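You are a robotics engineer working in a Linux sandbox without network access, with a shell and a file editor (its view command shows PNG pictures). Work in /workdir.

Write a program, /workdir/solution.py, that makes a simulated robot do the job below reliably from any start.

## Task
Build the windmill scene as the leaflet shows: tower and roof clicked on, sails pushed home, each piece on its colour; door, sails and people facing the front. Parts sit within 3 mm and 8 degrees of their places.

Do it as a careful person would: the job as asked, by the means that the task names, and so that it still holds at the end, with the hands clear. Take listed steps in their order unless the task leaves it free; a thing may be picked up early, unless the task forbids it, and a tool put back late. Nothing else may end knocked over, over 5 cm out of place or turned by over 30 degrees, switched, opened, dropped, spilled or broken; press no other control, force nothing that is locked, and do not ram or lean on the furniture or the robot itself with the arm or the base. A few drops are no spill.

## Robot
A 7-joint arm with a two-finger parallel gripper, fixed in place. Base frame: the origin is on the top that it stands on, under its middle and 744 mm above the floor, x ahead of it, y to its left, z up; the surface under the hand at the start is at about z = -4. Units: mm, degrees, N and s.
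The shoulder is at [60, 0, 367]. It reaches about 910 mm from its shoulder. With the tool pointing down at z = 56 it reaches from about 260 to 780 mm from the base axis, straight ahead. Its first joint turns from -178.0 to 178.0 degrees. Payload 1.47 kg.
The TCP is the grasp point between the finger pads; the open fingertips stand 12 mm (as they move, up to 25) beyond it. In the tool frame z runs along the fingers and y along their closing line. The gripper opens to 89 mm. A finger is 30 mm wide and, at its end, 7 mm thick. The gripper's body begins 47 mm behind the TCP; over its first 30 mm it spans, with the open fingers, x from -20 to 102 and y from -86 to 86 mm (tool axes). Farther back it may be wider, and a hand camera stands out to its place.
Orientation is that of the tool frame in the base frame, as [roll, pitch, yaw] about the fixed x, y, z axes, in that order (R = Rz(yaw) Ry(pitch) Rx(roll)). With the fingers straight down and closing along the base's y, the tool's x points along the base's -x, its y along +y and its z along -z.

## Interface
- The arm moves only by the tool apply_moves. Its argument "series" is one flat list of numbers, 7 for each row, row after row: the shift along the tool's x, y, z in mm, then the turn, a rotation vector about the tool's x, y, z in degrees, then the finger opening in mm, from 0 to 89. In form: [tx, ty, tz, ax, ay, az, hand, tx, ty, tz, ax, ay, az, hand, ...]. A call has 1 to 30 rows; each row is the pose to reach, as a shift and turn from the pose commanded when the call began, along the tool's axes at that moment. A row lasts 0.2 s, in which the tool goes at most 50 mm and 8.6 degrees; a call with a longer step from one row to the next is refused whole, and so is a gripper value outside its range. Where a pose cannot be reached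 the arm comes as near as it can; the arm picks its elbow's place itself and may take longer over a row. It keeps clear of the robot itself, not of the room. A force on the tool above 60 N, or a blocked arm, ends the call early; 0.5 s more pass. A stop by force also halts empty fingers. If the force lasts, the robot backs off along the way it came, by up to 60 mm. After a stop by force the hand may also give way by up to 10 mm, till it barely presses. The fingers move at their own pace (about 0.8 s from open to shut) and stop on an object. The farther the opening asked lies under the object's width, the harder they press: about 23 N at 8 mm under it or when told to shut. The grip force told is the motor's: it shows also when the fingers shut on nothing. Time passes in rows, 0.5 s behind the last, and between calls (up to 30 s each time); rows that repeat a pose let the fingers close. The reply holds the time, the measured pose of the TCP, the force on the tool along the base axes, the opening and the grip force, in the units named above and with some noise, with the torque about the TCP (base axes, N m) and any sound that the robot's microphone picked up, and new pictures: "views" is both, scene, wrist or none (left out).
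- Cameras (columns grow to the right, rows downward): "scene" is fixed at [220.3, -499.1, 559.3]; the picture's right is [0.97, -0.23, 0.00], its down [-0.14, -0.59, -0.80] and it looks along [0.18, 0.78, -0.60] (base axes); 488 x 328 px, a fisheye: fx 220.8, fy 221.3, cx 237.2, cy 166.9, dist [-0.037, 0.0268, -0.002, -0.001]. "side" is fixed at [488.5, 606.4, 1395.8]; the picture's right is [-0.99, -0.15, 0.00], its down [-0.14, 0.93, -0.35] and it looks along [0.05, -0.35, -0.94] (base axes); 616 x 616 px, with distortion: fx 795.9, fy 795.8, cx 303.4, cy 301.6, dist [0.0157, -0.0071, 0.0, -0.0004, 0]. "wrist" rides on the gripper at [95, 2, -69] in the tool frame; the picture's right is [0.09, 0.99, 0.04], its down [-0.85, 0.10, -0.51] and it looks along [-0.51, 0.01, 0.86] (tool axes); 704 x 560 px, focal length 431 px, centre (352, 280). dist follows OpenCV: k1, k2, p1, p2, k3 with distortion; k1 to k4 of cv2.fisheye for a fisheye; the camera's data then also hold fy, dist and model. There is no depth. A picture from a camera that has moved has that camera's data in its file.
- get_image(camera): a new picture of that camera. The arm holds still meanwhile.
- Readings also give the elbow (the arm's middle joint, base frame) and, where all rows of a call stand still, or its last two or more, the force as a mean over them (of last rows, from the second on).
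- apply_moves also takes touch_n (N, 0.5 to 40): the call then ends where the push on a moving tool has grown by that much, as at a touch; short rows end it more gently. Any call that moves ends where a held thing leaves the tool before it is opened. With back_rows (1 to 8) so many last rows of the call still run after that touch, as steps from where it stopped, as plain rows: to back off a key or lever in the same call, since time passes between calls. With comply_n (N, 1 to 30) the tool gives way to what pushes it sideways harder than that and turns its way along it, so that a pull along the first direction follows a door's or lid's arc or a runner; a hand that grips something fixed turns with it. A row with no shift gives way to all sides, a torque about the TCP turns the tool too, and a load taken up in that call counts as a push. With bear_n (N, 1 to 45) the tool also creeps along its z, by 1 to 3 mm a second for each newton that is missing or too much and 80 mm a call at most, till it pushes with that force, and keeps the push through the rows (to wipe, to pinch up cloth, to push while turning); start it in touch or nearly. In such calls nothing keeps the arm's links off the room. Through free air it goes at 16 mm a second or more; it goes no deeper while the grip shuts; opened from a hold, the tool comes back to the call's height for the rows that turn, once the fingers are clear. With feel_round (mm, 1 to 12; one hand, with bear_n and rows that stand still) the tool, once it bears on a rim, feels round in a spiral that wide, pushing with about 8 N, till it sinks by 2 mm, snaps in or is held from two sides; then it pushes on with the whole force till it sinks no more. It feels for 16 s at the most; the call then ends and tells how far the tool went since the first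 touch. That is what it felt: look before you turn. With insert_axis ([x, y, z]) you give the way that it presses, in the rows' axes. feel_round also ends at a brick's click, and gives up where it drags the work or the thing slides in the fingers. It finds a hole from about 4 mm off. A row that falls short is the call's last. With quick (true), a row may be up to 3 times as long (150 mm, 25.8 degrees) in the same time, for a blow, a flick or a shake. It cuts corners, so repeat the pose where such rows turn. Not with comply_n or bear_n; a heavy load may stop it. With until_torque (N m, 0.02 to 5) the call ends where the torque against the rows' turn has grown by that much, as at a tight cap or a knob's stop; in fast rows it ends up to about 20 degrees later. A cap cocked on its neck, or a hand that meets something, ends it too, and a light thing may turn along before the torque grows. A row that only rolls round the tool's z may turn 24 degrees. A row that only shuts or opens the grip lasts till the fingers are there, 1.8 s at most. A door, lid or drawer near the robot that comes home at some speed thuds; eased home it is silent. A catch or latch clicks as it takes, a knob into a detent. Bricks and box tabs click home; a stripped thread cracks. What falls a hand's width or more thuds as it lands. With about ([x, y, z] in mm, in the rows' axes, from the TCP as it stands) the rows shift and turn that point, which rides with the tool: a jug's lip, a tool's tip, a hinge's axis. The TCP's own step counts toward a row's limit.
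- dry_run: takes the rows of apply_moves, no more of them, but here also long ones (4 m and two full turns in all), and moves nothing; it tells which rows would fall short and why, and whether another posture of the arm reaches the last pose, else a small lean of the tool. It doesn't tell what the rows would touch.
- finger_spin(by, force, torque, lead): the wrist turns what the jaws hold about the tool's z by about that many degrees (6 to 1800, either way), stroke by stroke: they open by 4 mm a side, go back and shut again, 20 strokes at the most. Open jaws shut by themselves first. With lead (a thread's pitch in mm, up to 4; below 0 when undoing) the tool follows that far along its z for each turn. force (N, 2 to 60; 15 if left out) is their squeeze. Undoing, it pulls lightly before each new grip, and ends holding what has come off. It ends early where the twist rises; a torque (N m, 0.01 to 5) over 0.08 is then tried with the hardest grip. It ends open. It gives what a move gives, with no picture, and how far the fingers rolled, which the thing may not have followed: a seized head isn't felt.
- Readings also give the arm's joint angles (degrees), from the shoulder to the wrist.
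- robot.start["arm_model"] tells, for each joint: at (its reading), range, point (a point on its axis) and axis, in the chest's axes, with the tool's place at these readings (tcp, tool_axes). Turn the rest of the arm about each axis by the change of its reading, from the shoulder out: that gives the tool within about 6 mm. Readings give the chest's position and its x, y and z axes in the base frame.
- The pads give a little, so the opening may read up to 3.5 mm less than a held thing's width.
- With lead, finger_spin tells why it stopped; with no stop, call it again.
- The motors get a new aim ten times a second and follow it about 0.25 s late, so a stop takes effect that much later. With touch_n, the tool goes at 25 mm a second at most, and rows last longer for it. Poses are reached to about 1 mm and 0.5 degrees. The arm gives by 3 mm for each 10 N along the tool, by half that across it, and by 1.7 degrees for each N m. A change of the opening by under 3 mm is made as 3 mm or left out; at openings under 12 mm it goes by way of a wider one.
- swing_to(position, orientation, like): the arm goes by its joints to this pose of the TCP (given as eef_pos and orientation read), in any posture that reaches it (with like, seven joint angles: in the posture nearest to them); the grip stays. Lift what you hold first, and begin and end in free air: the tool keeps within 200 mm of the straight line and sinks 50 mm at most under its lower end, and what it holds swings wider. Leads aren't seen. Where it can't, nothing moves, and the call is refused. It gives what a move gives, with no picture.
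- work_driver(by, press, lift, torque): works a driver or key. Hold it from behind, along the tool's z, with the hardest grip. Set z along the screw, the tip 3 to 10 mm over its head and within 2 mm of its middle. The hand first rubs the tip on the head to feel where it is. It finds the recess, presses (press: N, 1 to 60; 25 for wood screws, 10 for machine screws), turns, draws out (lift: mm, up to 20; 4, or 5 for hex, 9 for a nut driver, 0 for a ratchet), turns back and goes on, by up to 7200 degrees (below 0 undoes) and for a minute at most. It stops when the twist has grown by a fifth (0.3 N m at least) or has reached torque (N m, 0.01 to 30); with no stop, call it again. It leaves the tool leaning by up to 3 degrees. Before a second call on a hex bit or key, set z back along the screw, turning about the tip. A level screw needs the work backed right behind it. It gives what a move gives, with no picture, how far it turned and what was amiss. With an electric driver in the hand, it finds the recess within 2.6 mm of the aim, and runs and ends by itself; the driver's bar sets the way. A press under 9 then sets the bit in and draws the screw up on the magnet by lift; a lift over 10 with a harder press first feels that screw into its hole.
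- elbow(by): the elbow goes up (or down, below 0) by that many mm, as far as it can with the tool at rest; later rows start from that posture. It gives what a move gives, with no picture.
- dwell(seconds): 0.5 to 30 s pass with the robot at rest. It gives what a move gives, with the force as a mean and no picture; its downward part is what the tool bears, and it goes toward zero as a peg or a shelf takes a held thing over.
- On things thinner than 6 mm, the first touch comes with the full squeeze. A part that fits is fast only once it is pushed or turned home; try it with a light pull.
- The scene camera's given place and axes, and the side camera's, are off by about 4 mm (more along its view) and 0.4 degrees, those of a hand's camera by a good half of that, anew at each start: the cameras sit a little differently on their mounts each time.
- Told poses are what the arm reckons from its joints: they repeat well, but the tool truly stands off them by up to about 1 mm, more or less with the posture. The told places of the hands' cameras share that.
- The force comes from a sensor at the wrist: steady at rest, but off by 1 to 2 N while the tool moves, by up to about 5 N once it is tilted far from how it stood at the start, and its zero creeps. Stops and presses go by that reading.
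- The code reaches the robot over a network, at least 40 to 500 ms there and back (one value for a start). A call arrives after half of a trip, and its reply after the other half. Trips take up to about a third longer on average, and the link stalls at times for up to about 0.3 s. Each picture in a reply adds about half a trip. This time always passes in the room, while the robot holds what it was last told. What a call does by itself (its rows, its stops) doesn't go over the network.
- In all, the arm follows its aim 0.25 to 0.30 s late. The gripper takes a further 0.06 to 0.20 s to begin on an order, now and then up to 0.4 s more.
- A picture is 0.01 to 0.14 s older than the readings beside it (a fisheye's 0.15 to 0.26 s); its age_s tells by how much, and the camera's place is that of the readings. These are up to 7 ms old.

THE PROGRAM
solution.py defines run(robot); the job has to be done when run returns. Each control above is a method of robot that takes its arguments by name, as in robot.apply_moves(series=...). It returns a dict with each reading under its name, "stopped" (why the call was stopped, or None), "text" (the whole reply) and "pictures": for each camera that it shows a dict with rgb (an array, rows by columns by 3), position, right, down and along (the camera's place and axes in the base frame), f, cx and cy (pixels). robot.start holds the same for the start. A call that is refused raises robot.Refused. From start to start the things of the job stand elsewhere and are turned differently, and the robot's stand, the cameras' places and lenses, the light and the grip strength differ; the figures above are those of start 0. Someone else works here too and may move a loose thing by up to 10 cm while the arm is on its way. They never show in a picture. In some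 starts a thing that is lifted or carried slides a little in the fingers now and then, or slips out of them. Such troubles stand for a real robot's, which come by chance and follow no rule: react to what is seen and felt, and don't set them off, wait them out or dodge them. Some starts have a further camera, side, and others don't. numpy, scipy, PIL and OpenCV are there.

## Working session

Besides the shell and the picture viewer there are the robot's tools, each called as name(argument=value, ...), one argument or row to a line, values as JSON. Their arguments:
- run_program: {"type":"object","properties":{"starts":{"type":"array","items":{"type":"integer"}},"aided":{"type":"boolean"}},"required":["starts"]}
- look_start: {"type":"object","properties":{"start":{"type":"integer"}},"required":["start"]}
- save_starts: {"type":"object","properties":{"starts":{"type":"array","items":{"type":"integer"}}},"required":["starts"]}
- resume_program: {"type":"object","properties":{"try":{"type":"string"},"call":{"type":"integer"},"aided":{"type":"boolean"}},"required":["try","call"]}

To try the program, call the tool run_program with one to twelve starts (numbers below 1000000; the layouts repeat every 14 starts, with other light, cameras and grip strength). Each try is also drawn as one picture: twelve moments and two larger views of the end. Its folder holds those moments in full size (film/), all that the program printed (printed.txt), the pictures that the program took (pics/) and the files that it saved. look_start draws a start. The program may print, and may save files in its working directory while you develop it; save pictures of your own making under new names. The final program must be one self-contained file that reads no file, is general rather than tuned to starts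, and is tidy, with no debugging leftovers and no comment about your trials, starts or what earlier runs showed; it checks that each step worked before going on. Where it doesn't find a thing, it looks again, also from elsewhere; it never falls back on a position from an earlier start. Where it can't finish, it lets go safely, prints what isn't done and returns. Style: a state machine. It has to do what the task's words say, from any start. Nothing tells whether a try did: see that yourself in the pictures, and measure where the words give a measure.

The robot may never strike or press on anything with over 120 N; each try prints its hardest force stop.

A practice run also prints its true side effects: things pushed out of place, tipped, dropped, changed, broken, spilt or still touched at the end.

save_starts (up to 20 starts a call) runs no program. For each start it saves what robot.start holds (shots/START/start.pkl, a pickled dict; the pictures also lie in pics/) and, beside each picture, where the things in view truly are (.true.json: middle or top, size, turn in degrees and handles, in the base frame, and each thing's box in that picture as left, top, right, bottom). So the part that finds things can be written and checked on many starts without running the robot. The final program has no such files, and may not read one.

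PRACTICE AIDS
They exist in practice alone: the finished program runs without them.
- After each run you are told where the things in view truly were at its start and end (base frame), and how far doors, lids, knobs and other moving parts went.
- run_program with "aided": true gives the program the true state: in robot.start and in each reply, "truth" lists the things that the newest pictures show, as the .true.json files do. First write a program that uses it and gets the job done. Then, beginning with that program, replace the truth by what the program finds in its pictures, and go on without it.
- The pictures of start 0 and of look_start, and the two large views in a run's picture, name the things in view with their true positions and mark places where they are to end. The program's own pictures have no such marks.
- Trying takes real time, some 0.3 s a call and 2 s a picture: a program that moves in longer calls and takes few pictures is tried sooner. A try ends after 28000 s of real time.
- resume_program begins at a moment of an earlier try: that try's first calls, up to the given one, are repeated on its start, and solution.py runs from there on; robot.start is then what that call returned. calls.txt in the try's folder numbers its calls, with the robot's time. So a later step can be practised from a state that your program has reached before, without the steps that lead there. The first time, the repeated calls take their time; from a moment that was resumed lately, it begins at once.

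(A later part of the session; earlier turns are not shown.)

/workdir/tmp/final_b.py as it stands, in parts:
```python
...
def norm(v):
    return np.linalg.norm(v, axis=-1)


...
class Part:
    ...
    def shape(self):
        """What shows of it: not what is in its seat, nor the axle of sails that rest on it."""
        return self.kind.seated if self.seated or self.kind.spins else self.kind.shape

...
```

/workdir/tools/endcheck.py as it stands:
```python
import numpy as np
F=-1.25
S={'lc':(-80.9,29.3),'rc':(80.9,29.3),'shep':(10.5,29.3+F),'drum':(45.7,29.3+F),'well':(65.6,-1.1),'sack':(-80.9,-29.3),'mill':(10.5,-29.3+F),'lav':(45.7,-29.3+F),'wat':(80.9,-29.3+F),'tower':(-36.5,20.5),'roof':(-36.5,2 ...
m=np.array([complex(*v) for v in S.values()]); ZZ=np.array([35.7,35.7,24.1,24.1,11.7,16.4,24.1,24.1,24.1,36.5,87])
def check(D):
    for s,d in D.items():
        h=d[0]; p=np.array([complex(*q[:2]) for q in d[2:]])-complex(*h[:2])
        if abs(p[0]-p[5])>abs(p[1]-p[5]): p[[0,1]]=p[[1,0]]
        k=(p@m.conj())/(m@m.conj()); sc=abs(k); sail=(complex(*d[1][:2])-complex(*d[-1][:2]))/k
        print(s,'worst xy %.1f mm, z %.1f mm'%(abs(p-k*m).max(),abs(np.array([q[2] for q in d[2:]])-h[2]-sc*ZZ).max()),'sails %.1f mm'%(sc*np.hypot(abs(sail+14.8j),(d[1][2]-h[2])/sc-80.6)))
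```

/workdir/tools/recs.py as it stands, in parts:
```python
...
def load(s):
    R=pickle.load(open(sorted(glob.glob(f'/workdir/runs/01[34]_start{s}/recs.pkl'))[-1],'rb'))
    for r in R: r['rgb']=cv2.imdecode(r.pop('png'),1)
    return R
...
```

run_program(
  starts=[140,141,142,143,144,145,146,147,148,149,150,151],
)

```text
start 140: the program ran to its end; ended at 1508 s after 736 calls; force stops 0; side effects: none; picture: runs/043_start140/film.png
truly, at the start (base frame, mm): plaster hill middle [598.0, 98.0, 9.0], turned -137.0 degrees; sail cross middle [844.0, 283.0, 44.0], turned 41.0 degrees; clay cypress middle [428.0, -306.0, 57.0], turned -134.0 degrees; clay cypress middle [387.0, -175.0, 57.0], turned -144.0 degrees; brown shepherd figure middle [601.0, -93.0, 35.0], turned 136.0 degrees; red drummer figure middle [171.0, -75.0, 35.0], turned -166.0 degrees; clay well middle [402.0, 190.0, 13.0], turned 133.0 degrees; clay sack middle [432.0, -157.0, 21.0], turned 162.0 degrees; white miller figure middle [444.0, -77.0, 35.0], turned -90.0 degrees; purple lavender seller figure middle [504.0, 199.0, 35.0], turned 127.0 degrees; blue water carrier figure middle [450.0, 278.0, 35.0], turned 103.0 degrees; mill tower middle [573.0, 319.0, 27.0], turned -135.0 degrees; mill roof middle [507.0, 424.0, 34.0], turned 27.0 degrees; leaflet middle [759.0, -130.0, 136.0], turned -138.0 degrees
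truly, at the end (base frame, mm): plaster hill middle [599.0, 98.0, 9.0], turned -137.0 degrees; sail cross middle [655.0, 137.0, 158.0], turned -136.0 degrees; clay cypress middle [527.0, -44.0, 75.0], turned -22.0 degrees; clay cypress middle [744.0, 162.0, 75.0], turned -180.0 degrees; brown shepherd figure middle [620.0, 47.0, 54.0], turned -137.0 degrees; red drummer figure middle [573.0, 2.0, 54.0], turned -137.0 degrees; clay well middle [508.0, 16.0, 31.0], turned -53.0 degrees; clay sack middle [669.0, 240.0, 40.0], turned 0.0 degrees; white miller figure middle [546.0, 126.0, 54.0], turned -136.0 degrees; purple lavender seller figure middle [499.0, 81.0, 54.0], turned -137.0 degrees; blue water carrier figure middle [451.0, 36.0, 54.0], turned -135.0 degrees; mill tower middle [673.0, 117.0, 77.0], turned -137.0 degrees; mill roof middle [673.0, 117.0, 170.0], turned -136.0 degrees
seat: the sail cross does not go in
seat: there is no clear way for the arm
The scene is built.

start 141: the program ran to its end; ended at 1009 s after 563 calls; force stops 0; side effects: none; picture: runs/043_start141/film.png
truly, at the start (base frame, mm): plaster hill middle [381.0, 226.0, 6.0], turned -23.0 degrees; sail cross middle [855.0, 177.0, 28.0], turned -26.0 degrees; clay cypress middle [208.0, -233.0, 47.0], turned -119.0 degrees; clay cypress middle [219.0, 62.0, 47.0], turned -137.0 degrees; brown shepherd figure middle [524.0, 44.0, 28.0], turned -129.0 degrees; red drummer figure middle [243.0, -127.0, 28.0], turned -108.0 degrees; clay well middle [393.0, -145.0, 9.0], turned -161.0 degrees; clay sack middle [197.0, -74.0, 16.0], turned -126.0 degrees; white miller figure middle [483.0, -289.0, 28.0], turned 166.0 degrees; purple lavender seller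 figure middle [302.0, -137.0, 28.0], turned 111.0 degrees; blue water carrier figure middle [296.0, 53.0, 28.0], turned -48.0 degrees; mill tower middle [567.0, 352.0, 21.0], turned -171.0 degrees; mill roof middle [544.0, 502.0, 27.0], turned -94.0 degrees; sail holder middle [717.0, 246.0, 23.0], turned -109.0 degrees; red cotton reel middle [728.0, 466.0, 17.0], turned -124.0 degrees; leaflet middle [655.0, -91.0, 131.0], turned -137.0 degrees
truly, at the end (base frame, mm): plaster hill middle [381.0, 226.0, 6.0], turned -23.0 degrees; sail cross middle [332.0, 257.0, 134.0], turned 158.0 degrees; clay cypress middle [282.0, 320.0, 63.0], turned 85.0 degrees; clay cypress middle [517.0, 219.0, 63.0], turned -70.0 degrees; brown shepherd figure middle [414.0, 261.0, 44.0], turned -23.0 degrees; red drummer figure middle [466.0, 239.0, 44.0], turned -22.0 degrees; clay well middle [476.0, 184.0, 25.0], turned -110.0 degrees; clay sack middle [245.0, 235.0, 32.0], turned 133.0 degrees; white miller figure middle [378.0, 175.0, 44.0], turned -24.0 degrees; purple lavender seller figure middle [429.0, 154.0, 44.0], turned -23.0 degrees; blue water carrier figure middle [479.0, 132.0, 44.0], turned -23.0 degrees; mill tower middle [341.0, 279.0, 64.0], turned -23.0 degrees; mill roof middle [341.0, 279.0, 144.0], turned -20.0 degrees
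The scene is built.

start 142: the program ran to its end; ended at 910 s after 599 calls; force stops 0; side effects: none; picture: runs/043_start142/film.png
truly, at the start (base frame, mm): plaster hill middle [549.0, -268.0, 5.0], turned 93.0 degrees; sail cross middle [732.0, -418.0, 35.0], turned -107.0 degrees; clay cypress middle [180.0, -331.0, 46.0], turned 178.0 degrees; clay cypress middle [105.0, -252.0, 46.0], turned -139.0 degrees; brown shepherd figure middle [122.0, -336.0, 27.0], turned 43.0 degrees; red drummer figure middle [-12.0, -493.0, 27.0], turned 27.0 degrees; clay well middle [127.0, -407.0, 8.0], turned -1.0 degrees; clay sack middle [394.0, -107.0, 15.0], turned 28.0 degrees; white miller figure middle [-4.0, -348.0, 27.0], turned 78.0 degrees; purple lavender seller figure middle [358.0, -320.0, 27.0], turned 98.0 degrees; blue water carrier figure middle [48.0, -292.0, 27.0], turned 103.0 degrees; mill tower middle [732.0, -254.0, 20.0], turned 83.0 degrees; mill roof middle [724.0, -66.0, 26.0], turned -118.0 degrees; leaflet middle [328.0, -562.0, 132.0], turned -178.0 degrees
truly, at the end (base frame, mm): plaster hill middle [549.0, -268.0, 5.0], turned 93.0 degrees; sail cross middle [543.0, -326.0, 134.0], turned -87.0 degrees; clay cypress middle [508.0, -400.0, 62.0], turned 48.0 degrees; clay cypress middle [496.0, -141.0, 62.0], turned -40.0 degrees; brown shepherd figure middle [502.0, -253.0, 43.0], turned 93.0 degrees; red drummer figure middle [499.0, -197.0, 43.0], turned 93.0 degrees; clay well middle [546.0, -163.0, 24.0], turned -28.0 degrees; clay sack middle [602.0, -395.0, 31.0], turned 137.0 degrees; white miller figure middle [596.0, -249.0, 43.0], turned 93.0 degrees; purple lavender seller figure middle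 [594.0, -192.0, 43.0], turned 93.0 degrees; blue water carrier figure middle [591.0, -136.0, 43.0], turned 94.0 degrees; mill tower middle [519.0, -327.0, 64.0], turned 93.0 degrees; mill roof middle [519.0, -327.0, 144.0], turned 94.0 degrees
pick: the part slipped from the fingers
pick: the fingers did not close on the well
inspect: the well is no longer where it was
The scene is built.

start 143: the program ran to its end; ended at 895 s after 548 calls; force stops 0; side effects: none; picture: runs/043_start143/film.png
truly, at the start (base frame, mm): plaster hill middle [564.0, 73.0, 4.0], turned -143.0 degrees; sail cross middle [792.0, 274.0, 24.0], turned 104.0 degrees; clay cypress middle [377.0, -133.0, 51.0], turned -142.0 degrees; clay cypress middle [510.0, -290.0, 51.0], turned -100.0 degrees; brown shepherd figure middle [299.0, -256.0, 29.0], turned 165.0 degrees; red drummer figure middle [362.0, -259.0, 29.0], turned -161.0 degrees; clay well middle [425.0, -123.0, 7.0], turned -56.0 degrees; clay sack middle [509.0, -133.0, 16.0], turned -34.0 degrees; white miller figure middle [312.0, 46.0, 29.0], turned -95.0 degrees; purple lavender seller figure middle [258.0, -168.0, 29.0], turned -92.0 degrees; blue water carrier figure middle [212.0, -6.0, 29.0], turned 57.0 degrees; mill tower middle [500.0, 270.0, 21.0], turned 16.0 degrees; mill roof middle [677.0, 380.0, 28.0], turned 82.0 degrees; leaflet middle [724.0, -136.0, 129.0], turned -139.0 degrees
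truly, at the end (base frame, mm): plaster hill middle [564.0, 73.0, 4.0], turned -143.0 degrees; sail cross middle [623.0, 104.0, 150.0], turned -96.0 degrees; clay cypress middle [478.0, -56.0, 69.0], turned 172.0 degrees; clay cypress middle [713.0, 117.0, 69.0], turned -6.0 degrees; brown shepherd figure middle [580.0, 20.0, 47.0], turned -144.0 degrees; red drummer figure middle [529.0, -18.0, 47.0], turned -144.0 degrees; clay well middle [468.0, 4.0, 25.0], turned 142.0 degrees; clay sack middle [649.0, 202.0, 34.0], turned -134.0 degrees; white miller figure middle [516.0, 105.0, 47.0], turned -143.0 degrees; purple lavender seller figure middle [465.0, 68.0, 47.0], turned -144.0 degrees; blue water carrier figure middle [415.0, 29.0, 47.0], turned -144.0 degrees; mill tower middle [639.0, 82.0, 70.0], turned -143.0 degrees; mill roof middle [639.0, 82.0, 161.0], turned -143.0 degrees
The scene is built.

start 144: the program ran to its end; ended at 1023 s after 646 calls; force stops 0; side effects: none; picture: runs/043_start144/film.png
truly, at the start (base frame, mm): plaster hill middle [454.0, 29.0, 3.0], turned -130.0 degrees; sail cross middle [694.0, 244.0, 38.0], turned -152.0 degrees; clay cypress middle [215.0, -56.0, 51.0], turned -169.0 degrees; clay cypress middle [330.0, -245.0, 51.0], turned -113.0 degrees; brown shepherd figure middle [323.0, -189.0, 29.0], turned 114.0 degrees; red drummer figure middle [213.0, -208.0, 29.0], turned 40.0 degrees; clay well middle [230.0, -253.0, 7.0], turned -91.0 degrees; clay sack middle [190.0, -351.0, 15.0], turned -109.0 degrees; white miller figure middle [407.0, -208.0, 29.0], turned -160.0 degrees; purple lavender seller figure middle [289.0, -273.0, 29.0], turned 145.0 degrees; blue water carrier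 figure middle [327.0, 149.0, 29.0], turned 67.0 degrees; mill tower middle [382.0, 242.0, 21.0], turned -71.0 degrees; mill roof middle [593.0, 456.0, 28.0], turned -139.0 degrees; sail holder middle [694.0, 244.0, 15.0], turned -106.0 degrees; purple cotton reel middle [714.0, 389.0, 11.0], turned -91.0 degrees; red cotton reel middle [700.0, 449.0, 11.0], turned -125.0 degrees
truly, at the end (base frame, mm): plaster hill middle [454.0, 29.0, 3.0], turned -130.0 degrees; sail cross middle [505.0, 74.0, 152.0], turned 52.0 degrees; clay cypress middle [590.0, 109.0, 69.0], turned -119.0 degrees; clay cypress middle [401.0, -119.0, 69.0], turned 28.0 degrees; brown shepherd figure middle [481.0, -19.0, 48.0], turned -130.0 degrees; red drummer figure middle [440.0, -69.0, 48.0], turned -131.0 degrees; clay well middle [376.0, -62.0, 25.0], turned 96.0 degrees; clay sack middle [508.0, 178.0, 34.0], turned 46.0 degrees; white miller figure middle [399.0, 49.0, 48.0], turned -130.0 degrees; purple lavender seller figure middle [358.0, 0.0, 48.0], turned -130.0 degrees; blue water carrier figure middle [316.0, -49.0, 48.0], turned -129.0 degrees; mill tower middle [526.0, 56.0, 71.0], turned -130.0 degrees; mill roof middle [526.0, 56.0, 164.0], turned -129.0 degrees
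inspect: the roof is no longer where it was
The scene is built.

start 145: the program ran to its end; ended at 902 s after 544 calls; force stops 0; side effects: none; picture: runs/043_start145/film.png
truly, at the start (base frame, mm): plaster hill middle [502.0, 255.0, 6.0], turned 133.0 degrees; sail cross middle [805.0, 324.0, 36.0], turned -85.0 degrees; clay cypress middle [396.0, -94.0, 47.0], turned -152.0 degrees; clay cypress middle [271.0, 54.0, 47.0], turned -159.0 degrees; brown shepherd figure middle [460.0, 69.0, 29.0], turned 58.0 degrees; red drummer figure middle [227.0, -211.0, 29.0], turned -115.0 degrees; clay well middle [246.0, -28.0, 9.0], turned 166.0 degrees; clay sack middle [391.0, -160.0, 17.0], turned 1.0 degrees; white miller figure middle [331.0, -59.0, 29.0], turned -68.0 degrees; purple lavender seller figure middle [554.0, -1.0, 29.0], turned 130.0 degrees; blue water carrier figure middle [368.0, 133.0, 29.0], turned 175.0 degrees; mill tower middle [603.0, 404.0, 21.0], turned -162.0 degrees; mill roof middle [699.0, 537.0, 27.0], turned -90.0 degrees
truly, at the end (base frame, mm): plaster hill middle [499.0, 251.0, 6.0], turned 131.0 degrees; sail cross middle [530.0, 202.0, 134.0], turned -15.0 degrees; clay cypress middle [380.0, 316.0, 63.0], turned -149.0 degrees; clay cypress middle [549.0, 124.0, 63.0], turned 128.0 degrees; brown shepherd figure middle [455.0, 235.0, 45.0], turned 130.0 degrees; red drummer figure middle [419.0, 276.0, 45.0], turned 132.0 degrees; clay well middle [433.0, 330.0, 25.0], turned -171.0 degrees; clay sack middle [619.0, 185.0, 32.0], turned 90.0 degrees; white miller figure middle [525.0, 295.0, 45.0], turned 133.0 degrees; purple lavender seller figure middle [487.0, 337.0, 45.0], turned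 131.0 degrees; blue water carrier figure middle [451.0, 379.0, 45.0], turned 129.0 degrees; mill tower middle [513.0, 186.0, 65.0], turned 132.0 degrees; mill roof middle [513.0, 186.0, 145.0], turned 134.0 degrees
The scene is built.

start 146: the program ran to its end; ended at 878 s after 551 calls; force stops 0; side effects: none; picture: runs/043_start146/film.png
truly, at the start (base frame, mm): plaster hill middle [210.0, 363.0, 9.0], turned 173.0 degrees; sail cross middle [511.0, 649.0, 42.0], turned 157.0 degrees; clay cypress middle [444.0, -18.0, 54.0], turned -70.0 degrees; clay cypress middle [441.0, 77.0, 54.0], turned -100.0 degrees; brown shepherd figure middle [364.0, 46.0, 34.0], turned -21.0 degrees; red drummer figure middle [420.0, 135.0, 34.0], turned -164.0 degrees; clay well middle [468.0, 293.0, 12.0], turned 142.0 degrees; clay sack middle [190.0, 20.0, 20.0], turned 109.0 degrees; white miller figure middle [304.0, 170.0, 34.0], turned -107.0 degrees; purple lavender seller figure middle [267.0, -104.0, 34.0], turned 85.0 degrees; blue water carrier figure middle [441.0, 231.0, 34.0], turned 17.0 degrees; mill tower middle [150.0, 580.0, 25.0], turned 130.0 degrees; mill roof middle [350.0, 649.0, 32.0], turned -45.0 degrees; leaflet middle [613.0, 328.0, 127.0], turned -94.0 degrees; sail holder middle [511.0, 649.0, 20.0], turned -104.0 degrees
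truly, at the end (base frame, mm): plaster hill middle [211.0, 362.0, 9.0], turned 172.0 degrees; sail cross middle [274.0, 344.0, 150.0], turned 169.0 degrees; clay cypress middle [64.0, 331.0, 72.0], turned 10.0 degrees; clay cypress middle [344.0, 292.0, 72.0], turned -149.0 degrees; brown shepherd figure middle [186.0, 316.0, 51.0], turned 171.0 degrees; red drummer figure middle [126.0, 324.0, 51.0], turned 172.0 degrees; clay well middle [98.0, 381.0, 30.0], turned 135.0 degrees; clay sack middle [358.0, 394.0, 38.0], turned 177.0 degrees; white miller figure middle [201.0, 418.0, 51.0], turned 172.0 degrees; purple lavender seller figure middle [138.0, 426.0, 51.0], turned 173.0 degrees; blue water carrier figure middle [78.0, 434.0, 51.0], turned 171.0 degrees; mill tower middle [269.0, 318.0, 73.0], turned 171.0 degrees; mill roof middle [269.0, 318.0, 161.0], turned 169.0 degrees
The scene is built.

start 147: the program ran to its end; ended at 1186 s after 770 calls; force stops 0; side effects: none; picture: runs/043_start147/film.png
truly, at the start (base frame, mm): plaster hill middle [188.0, 452.0, 6.0], turned -2.0 degrees; sail cross middle [404.0, 658.0, 40.0], turned 68.0 degrees; clay cypress middle [202.0, 277.0, 53.0], turned -107.0 degrees; clay cypress middle [438.0, 20.0, 53.0], turned -117.0 degrees; brown shepherd figure middle [231.0, 49.0, 32.0], turned 175.0 degrees; red drummer figure middle [342.0, 57.0, 32.0], turned 6.0 degrees; clay well middle [368.0, 270.0, 9.0], turned -53.0 degrees; clay sack middle [251.0, -56.0, 18.0], turned 152.0 degrees; white miller figure middle [435.0, 256.0, 32.0], turned 170.0 degrees; purple lavender seller figure middle [344.0, 217.0, 32.0], turned -110.0 degrees; blue water carrier figure middle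 [110.0, 253.0, 32.0], turned -107.0 degrees; mill tower middle [217.0, 717.0, 23.0], turned 179.0 degrees; mill roof middle [191.0, 609.0, 30.0], turned -26.0 degrees; leaflet middle [584.0, 312.0, 135.0], turned -94.0 degrees
truly, at the end (base frame, mm): plaster hill middle [188.0, 452.0, 6.0], turned -2.0 degrees; sail cross middle [120.0, 464.0, 155.0], turned 41.0 degrees; clay cypress middle [40.0, 511.0, 72.0], turned -79.0 degrees; clay cypress middle [339.0, 502.0, 72.0], turned -80.0 degrees; brown shepherd figure middle [209.0, 504.0, 50.0], turned -2.0 degrees; red drummer figure middle [274.0, 502.0, 50.0], turned -4.0 degrees; clay well middle [309.0, 446.0, 27.0], turned 125.0 degrees; clay sack middle [37.0, 403.0, 36.0], turned 121.0 degrees; white miller figure middle [205.0, 395.0, 50.0], turned -2.0 degrees; purple lavender seller figure middle [271.0, 393.0, 50.0], turned -2.0 degrees; blue water carrier figure middle [336.0, 391.0, 50.0], turned -2.0 degrees; mill tower middle [122.0, 492.0, 73.0], turned -2.0 degrees; mill roof middle [122.0, 492.0, 167.0], turned -3.0 degrees
pick: the part slipped from the fingers
The scene is built.

start 148: the program ran to its end; ended at 819 s after 544 calls; force stops 0; side effects: none; picture: runs/043_start148/film.png
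truly, at the start (base frame, mm): plaster hill middle [373.0, 332.0, 6.0], turned -92.0 degrees; sail cross middle [523.0, 602.0, 24.0], turned -176.0 degrees; clay cypress middle [266.0, 62.0, 48.0], turned -113.0 degrees; clay cypress middle [209.0, 156.0, 48.0], turned -123.0 degrees; brown shepherd figure middle [355.0, -32.0, 29.0], turned 176.0 degrees; red drummer figure middle [402.0, -120.0, 29.0], turned 78.0 degrees; clay well middle [282.0, -135.0, 9.0], turned 113.0 degrees; clay sack middle [414.0, 19.0, 17.0], turned -80.0 degrees; white miller figure middle [428.0, 102.0, 29.0], turned 28.0 degrees; purple lavender seller figure middle [294.0, -73.0, 29.0], turned -132.0 degrees; blue water carrier figure middle [359.0, 91.0, 29.0], turned -132.0 degrees; mill tower middle [330.0, 614.0, 21.0], turned -7.0 degrees; mill roof middle [201.0, 314.0, 28.0], turned 5.0 degrees
truly, at the end (base frame, mm): plaster hill middle [373.0, 332.0, 6.0], turned -92.0 degrees; sail cross middle [384.0, 392.0, 139.0], turned 152.0 degrees; clay cypress middle [424.0, 464.0, 65.0], turned -113.0 degrees; clay cypress middle [417.0, 198.0, 65.0], turned -91.0 degrees; brown shepherd figure middle [418.0, 314.0, 46.0], turned -93.0 degrees; red drummer figure middle [417.0, 255.0, 46.0], turned -91.0 degrees; clay well middle [367.0, 225.0, 25.0], turned -50.0 degrees; clay sack middle [328.0, 468.0, 33.0], turned 98.0 degrees; white miller figure middle [322.0, 316.0, 46.0], turned -92.0 degrees; purple lavender seller figure middle [321.0, 258.0, 46.0], turned -92.0 degrees; blue water carrier figure middle [319.0, 201.0, 46.0], turned -92.0 degrees; mill tower middle [408.0, 391.0, 66.0], turned -92.0 degrees; mill roof middle [408.0, 391.0, 150.0], turned -93.0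 degrees
The scene is built.

start 149: the program ran to its end; ended at 1120 s after 596 calls; force stops 0; side effects: none; picture: runs/043_start149/film.png
truly, at the start (base frame, mm): plaster hill middle [486.0, 142.0, 4.0], turned -129.0 degrees; sail cross middle [708.0, 319.0, 36.0], turned -131.0 degrees; clay cypress middle [364.0, -151.0, 48.0], turned -115.0 degrees; clay cypress middle [434.0, -291.0, 48.0], turned -123.0 degrees; brown shepherd figure middle [478.0, -103.0, 28.0], turned -54.0 degrees; red drummer figure middle [299.0, 276.0, 28.0], turned -119.0 degrees; clay well middle [210.0, 119.0, 7.0], turned 48.0 degrees; clay sack middle [336.0, 138.0, 15.0], turned 158.0 degrees; white miller figure middle [418.0, 329.0, 28.0], turned 94.0 degrees; purple lavender seller figure middle [293.0, -44.0, 28.0], turned -81.0 degrees; blue water carrier figure middle [320.0, 214.0, 28.0], turned 130.0 degrees; mill tower middle [452.0, 429.0, 20.0], turned 175.0 degrees; mill roof middle [589.0, 353.0, 27.0], turned -34.0 degrees; leaflet middle [714.0, 3.0, 115.0], turned -130.0 degrees
truly, at the end (base frame, mm): plaster hill middle [487.0, 142.0, 4.0], turned -129.0 degrees; sail cross middle [533.0, 184.0, 144.0], turned 54.0 degrees; clay cypress middle [439.0, 1.0, 66.0], turned -90.0 degrees; clay cypress middle [615.0, 220.0, 66.0], turned -48.0 degrees; brown shepherd figure middle [514.0, 98.0, 45.0], turned -129.0 degrees; red drummer figure middle [476.0, 50.0, 45.0], turned -130.0 degrees; clay well middle [414.0, 56.0, 24.0], turned 145.0 degrees; clay sack middle [535.0, 284.0, 32.0], turned -108.0 degrees; white miller figure middle [435.0, 161.0, 45.0], turned -129.0 degrees; purple lavender seller figure middle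 [396.0, 113.0, 45.0], turned -129.0 degrees; blue water carrier figure middle [358.0, 66.0, 45.0], turned -128.0 degrees; mill tower middle [554.0, 169.0, 67.0], turned -129.0 degrees; mill roof middle [554.0, 169.0, 155.0], turned -127.0 degrees
pick: the fingers did not close on the sack
inspect: the sack is no longer where it was
The scene is built.

start 150: the program ran to its end; ended at 897 s after 592 calls; force stops 0; side effects: none; picture: runs/043_start150/film.png
truly, at the start (base frame, mm): plaster hill middle [507.0, 115.0, 5.0], turned -134.0 degrees; sail cross middle [707.0, 325.0, 38.0], turned -35.0 degrees; clay cypress middle [367.0, -129.0, 50.0], turned -148.0 degrees; clay cypress middle [197.0, -151.0, 50.0], turned -115.0 degrees; brown shepherd figure middle [289.0, -24.0, 30.0], turned -92.0 degrees; red drummer figure middle [321.0, -99.0, 30.0], turned 88.0 degrees; clay well middle [255.0, 69.0, 8.0], turned 79.0 degrees; clay sack middle [507.0, -231.0, 16.0], turned 46.0 degrees; white miller figure middle [213.0, -51.0, 30.0], turned -58.0 degrees; purple lavender seller figure middle [340.0, -173.0, 30.0], turned -90.0 degrees; blue water carrier figure middle [430.0, -172.0, 30.0], turned 147.0 degrees; mill tower middle [460.0, 296.0, 21.0], turned -161.0 degrees; mill roof middle [554.0, 440.0, 28.0], turned -113.0 degrees; leaflet middle [674.0, -26.0, 122.0], turned -133.0 degrees
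truly, at the end (base frame, mm): plaster hill middle [508.0, 115.0, 5.0], turned -134.0 degrees; sail cross middle [559.0, 153.0, 146.0], turned -27.0 degrees; clay cypress middle [446.0, -22.0, 67.0], turned 179.0 degrees; clay cypress middle [643.0, 179.0, 67.0], turned -26.0 degrees; brown shepherd figure middle [530.0, 67.0, 47.0], turned -135.0 degrees; red drummer figure middle [487.0, 23.0, 47.0], turned -135.0 degrees; clay well middle [427.0, 34.0, 26.0], turned 135.0 degrees; clay sack middle [570.0, 251.0, 34.0], turned -65.0 degrees; white miller figure middle [457.0, 139.0, 47.0], turned -135.0 degrees; purple lavender seller figure middle [415.0, 95.0, 47.0], turned -134.0 degrees; blue water carrier figure middle [372.0, 51.0, 47.0], turned -134.0 degrees; mill tower middle [578.0, 135.0, 69.0], turned -134.0 degrees; mill roof middle [578.0, 135.0, 157.0], turned -135.0 degrees
pick: the fingers did not close on the well
inspect: the well is no longer where it was
The scene is built.

start 151: the program ran to its end; ended at 1118 s after 606 calls; force stops 0; side effects: none; picture: runs/043_start151/film.png
truly, at the start (base frame, mm): plaster hill middle [198.0, 460.0, 12.0], turned 15.0 degrees; sail cross middle [403.0, 738.0, 32.0], turned -7.0 degrees; clay cypress middle [143.0, 315.0, 58.0], turned -117.0 degrees; clay cypress middle [447.0, 39.0, 58.0], turned -57.0 degrees; brown shepherd figure middle [417.0, 198.0, 37.0], turned 112.0 degrees; red drummer figure middle [377.0, 263.0, 37.0], turned 46.0 degrees; clay well middle [330.0, 158.0, 15.0], turned 120.0 degrees; clay sack middle [280.0, 187.0, 23.0], turned -120.0 degrees; white miller figure middle [160.0, 100.0, 37.0], turned -69.0 degrees; purple lavender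 seller figure middle [350.0, 308.0, 37.0], turned 23.0 degrees; blue water carrier figure middle [409.0, 318.0, 37.0], turned -135.0 degrees; mill tower middle [191.0, 632.0, 28.0], turned -166.0 degrees; mill roof middle [117.0, 764.0, 35.0], turned 63.0 degrees; red cotton reel middle [164.0, 832.0, 22.0], turned -99.0 degrees
truly, at the end (base frame, mm): plaster hill middle [199.0, 461.0, 12.0], turned 15.0 degrees; sail cross middle [134.0, 455.0, 155.0], turned -165.0 degrees; clay cypress middle [324.0, 548.0, 75.0], turned -178.0 degrees; clay cypress middle [47.0, 475.0, 75.0], turned 89.0 degrees; brown shepherd figure middle [204.0, 515.0, 55.0], turned 16.0 degrees; red drummer figure middle [264.0, 531.0, 55.0], turned 14.0 degrees; clay well middle [312.0, 490.0, 33.0], turned 27.0 degrees; clay sack middle [74.0, 375.0, 41.0], turned -170.0 degrees; white miller figure middle [231.0, 414.0, 55.0], turned 16.0 degrees; purple lavender seller figure middle [291.0, 431.0, 55.0], turned 14.0 degrees; blue water carrier figure middle [351.0, 447.0, 55.0], turned 15.0 degrees; mill tower middle [127.0, 480.0, 77.0], turned 15.0 degrees; mill roof middle [127.0, 480.0, 166.0], turned 14.0 degrees
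pick: the part slipped from the fingers
The scene is built.
```

```bash
cd /workdir
python - <<'E'
import sys; sys.path.insert(0,'tools')
from endcheck import check
check({
140:[(599,98,9,-137),(655,137,158),(527,-44,75),(744,162,75),(620,47,54),(573,2,54),(508,16,31),(669,240,40),(546,126,54),(499,81,54),(451,36,54),(673,117,77),(673,117,170)],
141:[(381,226,6,-23),(332,257,134),(282,320,63),(517,219,63),(414,261,44),(466,239,44),(476,184,25),(245,235,32),(378,175,44),(429,154,44),(479,132,44),(341,279,64),(341,279,144)],
142:[(549,-268,5,93),(543,-326,134),(508,-400,62),(496,-141,62),(502,-253,43),(499,-197,43),(546,-163,24),(602,-395,31),(596,-249,43),(594,-192,43),(591,-136,43),(519,-327,64),(519,-327,144)],
143:[(564,73,4,-143),(623,104,150),(478,-56,69),(713,117,69),(580,20,47),(529,-18,47),(468,4,25),(649,202,34),(516,105,47),(465,68,47),(415,29,47),(639,82,70),(639,82,161)],
144:[(454,29,3,-130),(505,74,152),(590,109,69),(401,-119,69),(481,-19,48),(440,-69,48),(376,-62,25),(508,178,34),(399,49,48),(358,0,48),(316,-49,48),(526,56,71),(526,56,164)],
145:[(499,251,6,131),(530,202,134),(380,316,63),(549,124,63),(455,235,45),(419,276,45),(433,330,25),(619,185,32),(525,295,45),(487,337,45),(451,379,45),(513,186,65),(513,186,145)],
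146:[(211,362,9,172),(274,344,150),(64,331,72),(344,292,72),(186,316,51),(126,324,51),(98,381,30),(358,394,38),(201,418,51),(138,426,51),(78,434,51),(269,318,73),(269,318,161)],
147:[(188,452,6,-2),(120,464,155),(40,511,72),(339,502,72),(209,504,50),(274,502,50),(309,446,27),(37,403,36),(205,395,50),(271,393,50),(336,391,50),(122,492,73),(122,492,167)],
148:[(373,332,6,-92),(384,392,139),(424,464,65),(417,198,65),(418,314,46),(417,255,46),(367,225,25),(328,468,33),(322,316,46),(321,258,46),(319,201,46),(408,391,66),(408,391,150)],
149:[(487,142,4,-129),(533,184,144),(439,1,66),(615,220,66),(514,98,45),(476,50,45),(414,56,24),(535,284,32),(435,161,45),(396,113,45),(358,66,45),(554,169,67),(554,169,155)],
150:[(508,115,5,-134),(559,153,146),(446,-22,67),(643,179,67),(530,67,47),(487,23,47),(427,34,26),(570,251,34),(457,139,47),(415,95,47),(372,51,47),(578,135,69),(578,135,157)],
151:[(199,461,12,15),(134,455,155),(324,548,75),(47,475,75),(204,515,55),(264,531,55),(312,490,33),(74,375,41),(231,414,55),(291,431,55),(351,447,55),(127,480,77),(127,480,166)],
})
E
ls runs/043_start150/pics | wc -l; ls runs/043_start150/pics | head -4; ls runs/043_start150/film; cat runs/043_start150/printed.txt; cat tools/mont.py
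```

```text
140 worst xy 1.6 mm, z 0.7 mm sails 0.8 mm
141 worst xy 1.2 mm, z 0.5 mm sails 0.7 mm
142 worst xy 1.5 mm, z 0.6 mm sails 0.4 mm
143 worst xy 1.5 mm, z 0.7 mm sails 0.9 mm
144 worst xy 1.1 mm, z 1.5 mm sails 1.4 mm
145 worst xy 1.1 mm, z 1.5 mm sails 1.0 mm
146 worst xy 1.4 mm, z 0.6 mm sails 1.5 mm
147 worst xy 0.7 mm, z 0.6 mm sails 1.3 mm
148 worst xy 1.7 mm, z 0.9 mm sails 0.6 mm
149 worst xy 1.5 mm, z 0.8 mm sails 1.5 mm
150 worst xy 1.1 mm, z 0.6 mm sails 0.9 mm
151 worst xy 1.3 mm, z 0.4 mm sails 0.5 mm
270
000_scene.json
000_scene.png
000_side.json
000_side.png
00_0s.png
01_47s.png
02_83s.png
03_108s.png
04_155s.png
05_218s.png
06_305s.png
07_423s.png
08_582s.png
09_684s.png
10_803s.png
11_897s.png
pick: the fingers did not close on the well
inspect: the well is no longer where it was
The scene is built.
import sys,cv2,numpy as np
# usage: mont.py out cols scale files...
out,cols,sc=sys.argv[1],int(sys.argv[2]),float(sys.argv[3])
ims=[]
for f in sys.argv[4:]:
    im=cv2.imread(f); im=cv2.resize(im,None,fx=sc,fy=sc,interpolation=cv2.INTER_AREA if sc<1 else cv2.INTER_CUBIC)
    cv2.putText(im,f.split('/')[-1][:-4],(4,16),0,.5,(0,255,255),1); ims.append(im)
h=max(i.shape[0] for i in ims); w=max(i.shape[1] for i in ims)
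ims=[cv2.copyMakeBorder(i,0,h-i.shape[0],0,w-i.shape[1],0) for i in ims]
while len(ims)%cols: ims.append(ims[0]*0)
cv2.imwrite(out,np.vstack([np.hstack(ims[i:i+cols]) for i in range(0,len(ims),cols)]))
```

View /workdir/runs/043_start140/film.png

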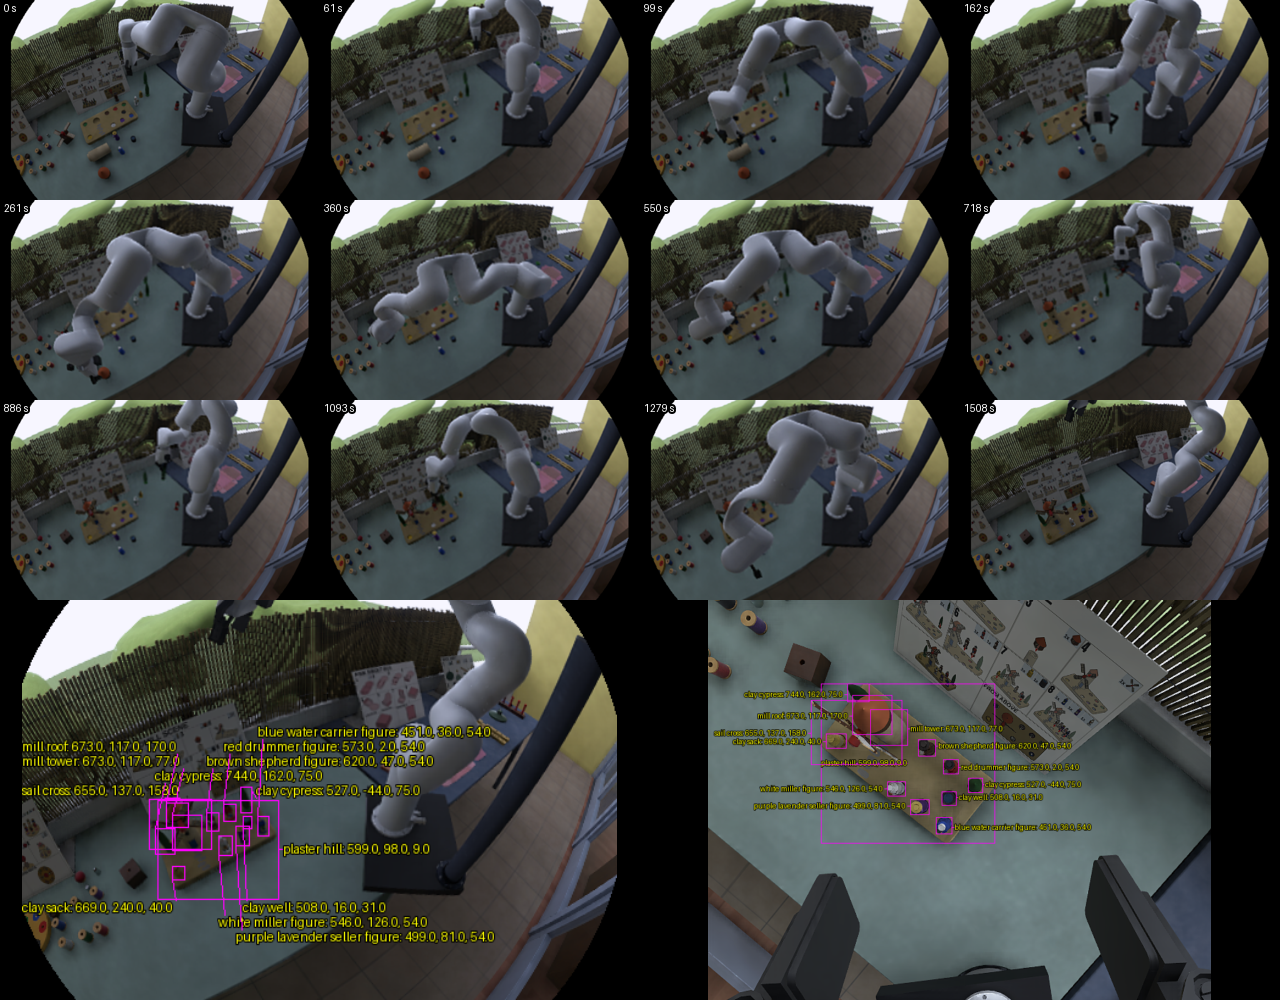

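```bash
cd /workdir && cat > tools/lastviews.py <<'E'
import sys,glob,cv2,numpy as np
ims=[]
for d in sorted(glob.glob('runs/%s_*'%sys.argv[1])):
    f=sorted(glob.glob(d+'/pics/*_wrist.png'))[-int(sys.argv[2])]
    im=cv2.imread(f); h,w=im.shape[:2]; im=im[max(h//2-200,0):h//2+130,w//2-200:w//2+200]; im=cv2.resize(im,(440,363))
    cv2.putText(im,d[-3:],(4,20),0,.7,(0,255,255),2); ims.append(im)
while len(ims)%4: ims.append(ims[0]*0)
cv2.imwrite('tmp/last.png',np.vstack([np.hstack(ims[i:i+4]) for i in range(0,len(ims),4)]))
E
python tools/lastviews.py 043 3; cat runs/043_start150/pics/$(ls runs/043_start150/pics | grep wrist.json | sed -n 50p); ls runs/043_start150/pics | sed -n 100,104p
```

```text
{"position": [573.1, 355.8, 262.2], "right": [0.985, -0.1726, -0.0027], "down": [-0.0891, -0.5219, 0.8483], "along": [-0.1479, -0.8354, -0.5294], "f": 353.0, "cx": 352.0, "cy": 280.0, "age_s": 0.037}216_wrist.png
241_wrist.json
241_wrist.png
245_wrist.json
245_wrist.png
```

View /workdir/tmp/last.png

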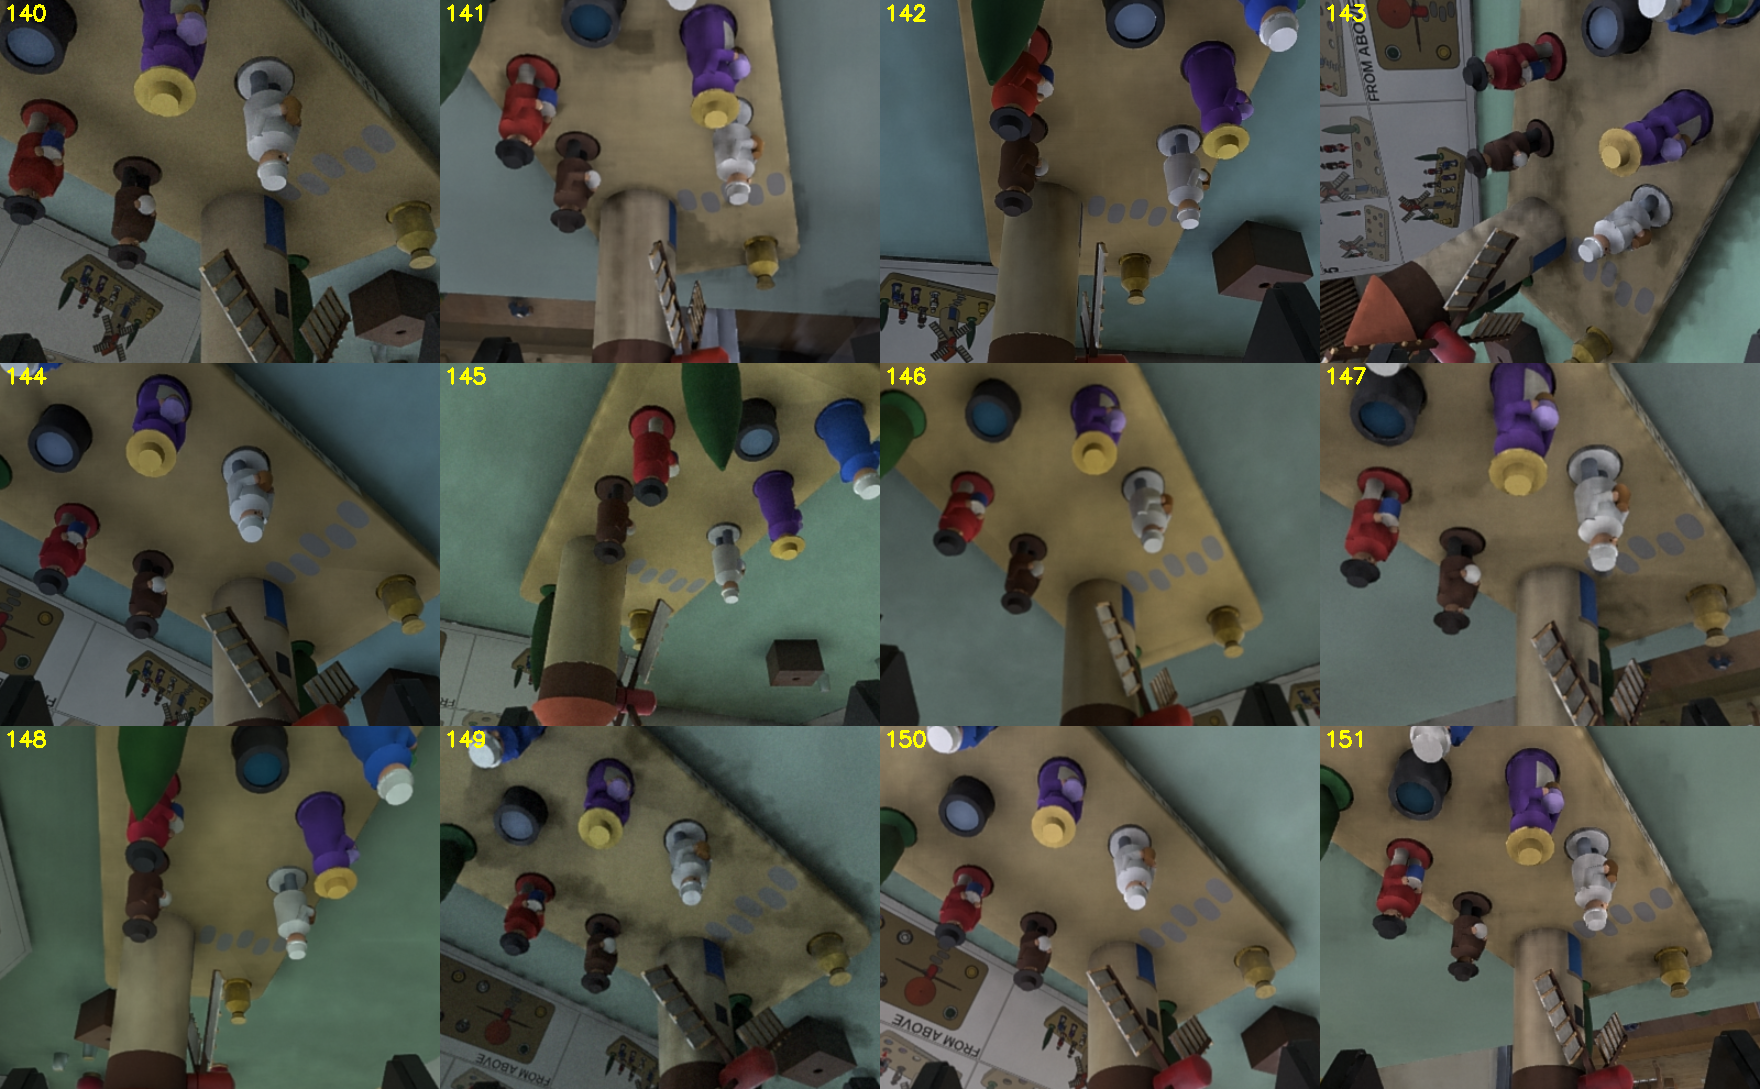

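```bash
cd /workdir && cat > tools/sailplane.py <<'E'
import sys,glob,json,cv2,numpy as np
def show(run,D):
    ims=[]
    for s,(yaw,c) in D.items():
        a=np.radians(yaw); x=np.array([np.cos(a),np.sin(a),0]); fr=np.array([np.sin(a),-np.cos(a),0]); c=np.array(c)+12.5*fr
        u,v=np.meshgrid(np.linspace(-100,100,300),np.linspace(100,-100,300)); P=c+u[...,None]*x+v[...,None]*[0,0,1]; best=None
        for f in sorted(glob.glob('runs/%s_start%d/pics/*_wrist.png'%(run,s)))[-4:]:
            j=json.load(open(f[:-3]+'json')); d=P-j['position']; z=d@j['along']; mx=j['cx']+j['f']*(d@j['right'])/z; my=j['cy']+j['f']*(d@j['down'])/z
            e=j['position']-c; sc=abs(e@fr)/np.linalg.norm(e)*(1 if e@fr>0 else .5)*((mx>0)&(mx<704)&(my>0)&(my<560)).mean()
            if best is None or sc>best[0]: best=(sc,cv2.remap(cv2.imread(f),np.float32(mx),np.float32(my),cv2.INTER_CUBIC))
        im=np.uint8(255*(best[1]/255.)**.7)
        for k in range(20,280,14): cv2.circle(im,(k,k),1,(0,255,0),-1); cv2.circle(im,(k,299-k),1,(0,255,0),-1)
        cv2.putText(im,str(s),(120,20),0,.6,(0,255,255),2); ims.append(im)
    while len(ims)%4: ims.append(ims[0]*0)
    cv2.imwrite('tmp/last.png',np.vstack([np.hstack(ims[i:i+4]) for i in range(0,len(ims),4)]))
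E
python - <<'E'
import sys; sys.path.insert(0,'tools')
from sailplane import show
show('043',{140:(-137,(655,137,158)),141:(-23,(332,257,134)),142:(93,(543,-326,134)),143:(-143,(623,104,150)),144:(-130,(505,74,152)),145:(131,(530,202,134)),146:(172,(274,344,150)),147:(-2,(120,464,155)),148:(-92,(384,392,139)),149:(-129,(533,184,144)),150:(-134,(559,153,146)),151:(15,(134,455,155))})
E
```

```text
(no output)
```

View /workdir/tmp/last.png

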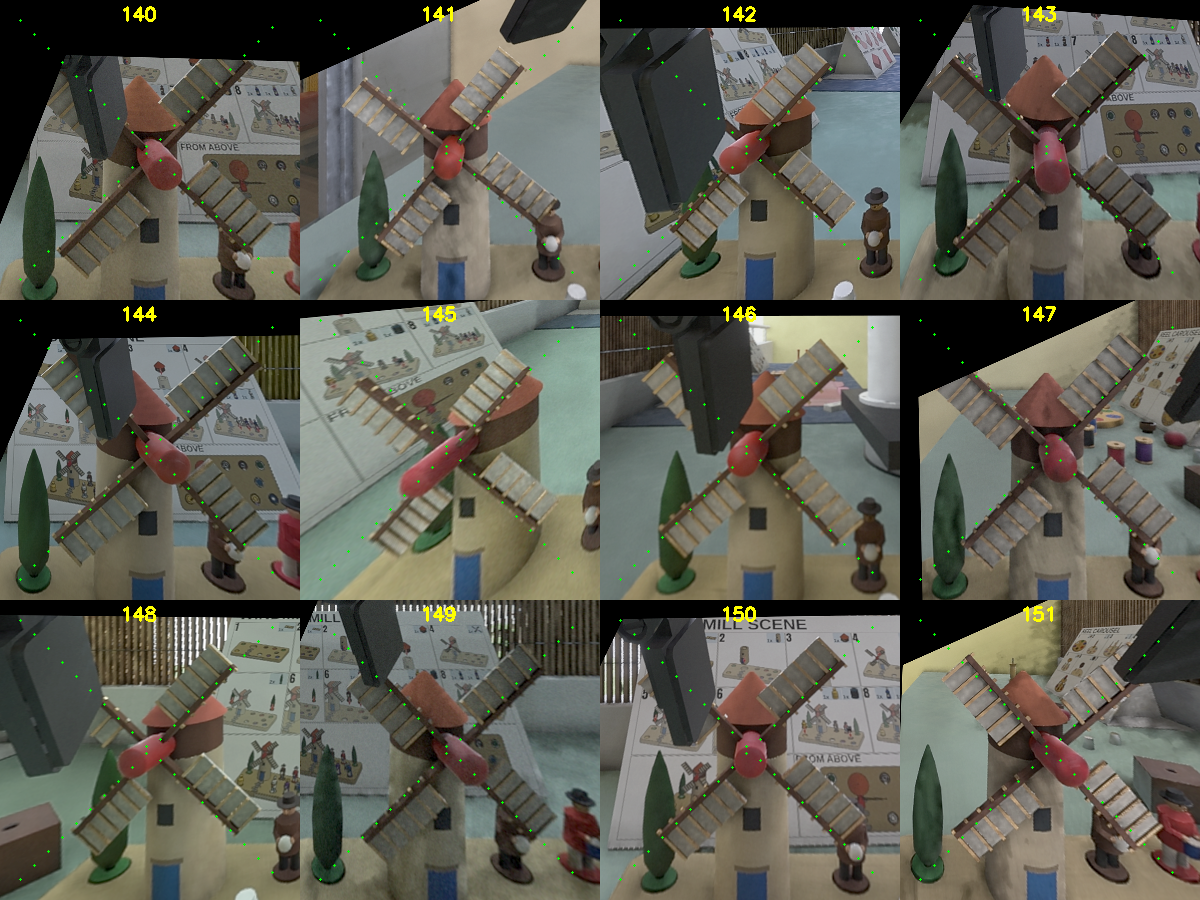

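```bash
cd /workdir; python - <<'E'
import glob,json,cv2,numpy as np
rows=[]
for s,p in ((142,(127,-407,8)),(149,(336,138,15)),(150,(255,69,8))):
    F=sorted(glob.glob('runs/043_start%d/pics/*_wrist.png'%s)); J=[json.load(open(f[:-3]+'json')) for f in F]; p=np.array(p,float)
    def px(j):
        d=p-j['position']; z=d@j['along']; return j['cx']+j['f']*(d@j['right'])/z,j['cy']+j['f']*(d@j['down'])/z,z
    k=[i for i,j in enumerate(J) if 0<px(j)[2]<260 and abs(px(j)[0]-352)<25 and abs(px(j)[1]-250)<110 and i>50][0]
    ims=[]
    for i in range(k,k+6):
        im=cv2.imread(F[i]); x,y,z=px(J[i])
        if z>0: cv2.circle(im,(int(x),int(y)),int(J[i]['f']*24/z),(0,255,0),2)
        im=cv2.resize(im,(300,239),interpolation=cv2.INTER_AREA); cv2.putText(im,'%d %s'%(s,F[i].split('/')[-1][:3]),(4,18),0,.6,(0,255,255),2); ims.append(im)
    rows.append(np.hstack(ims))
cv2.imwrite('tmp/last.png',np.vstack(rows))
E
```

```text
(no output)
```

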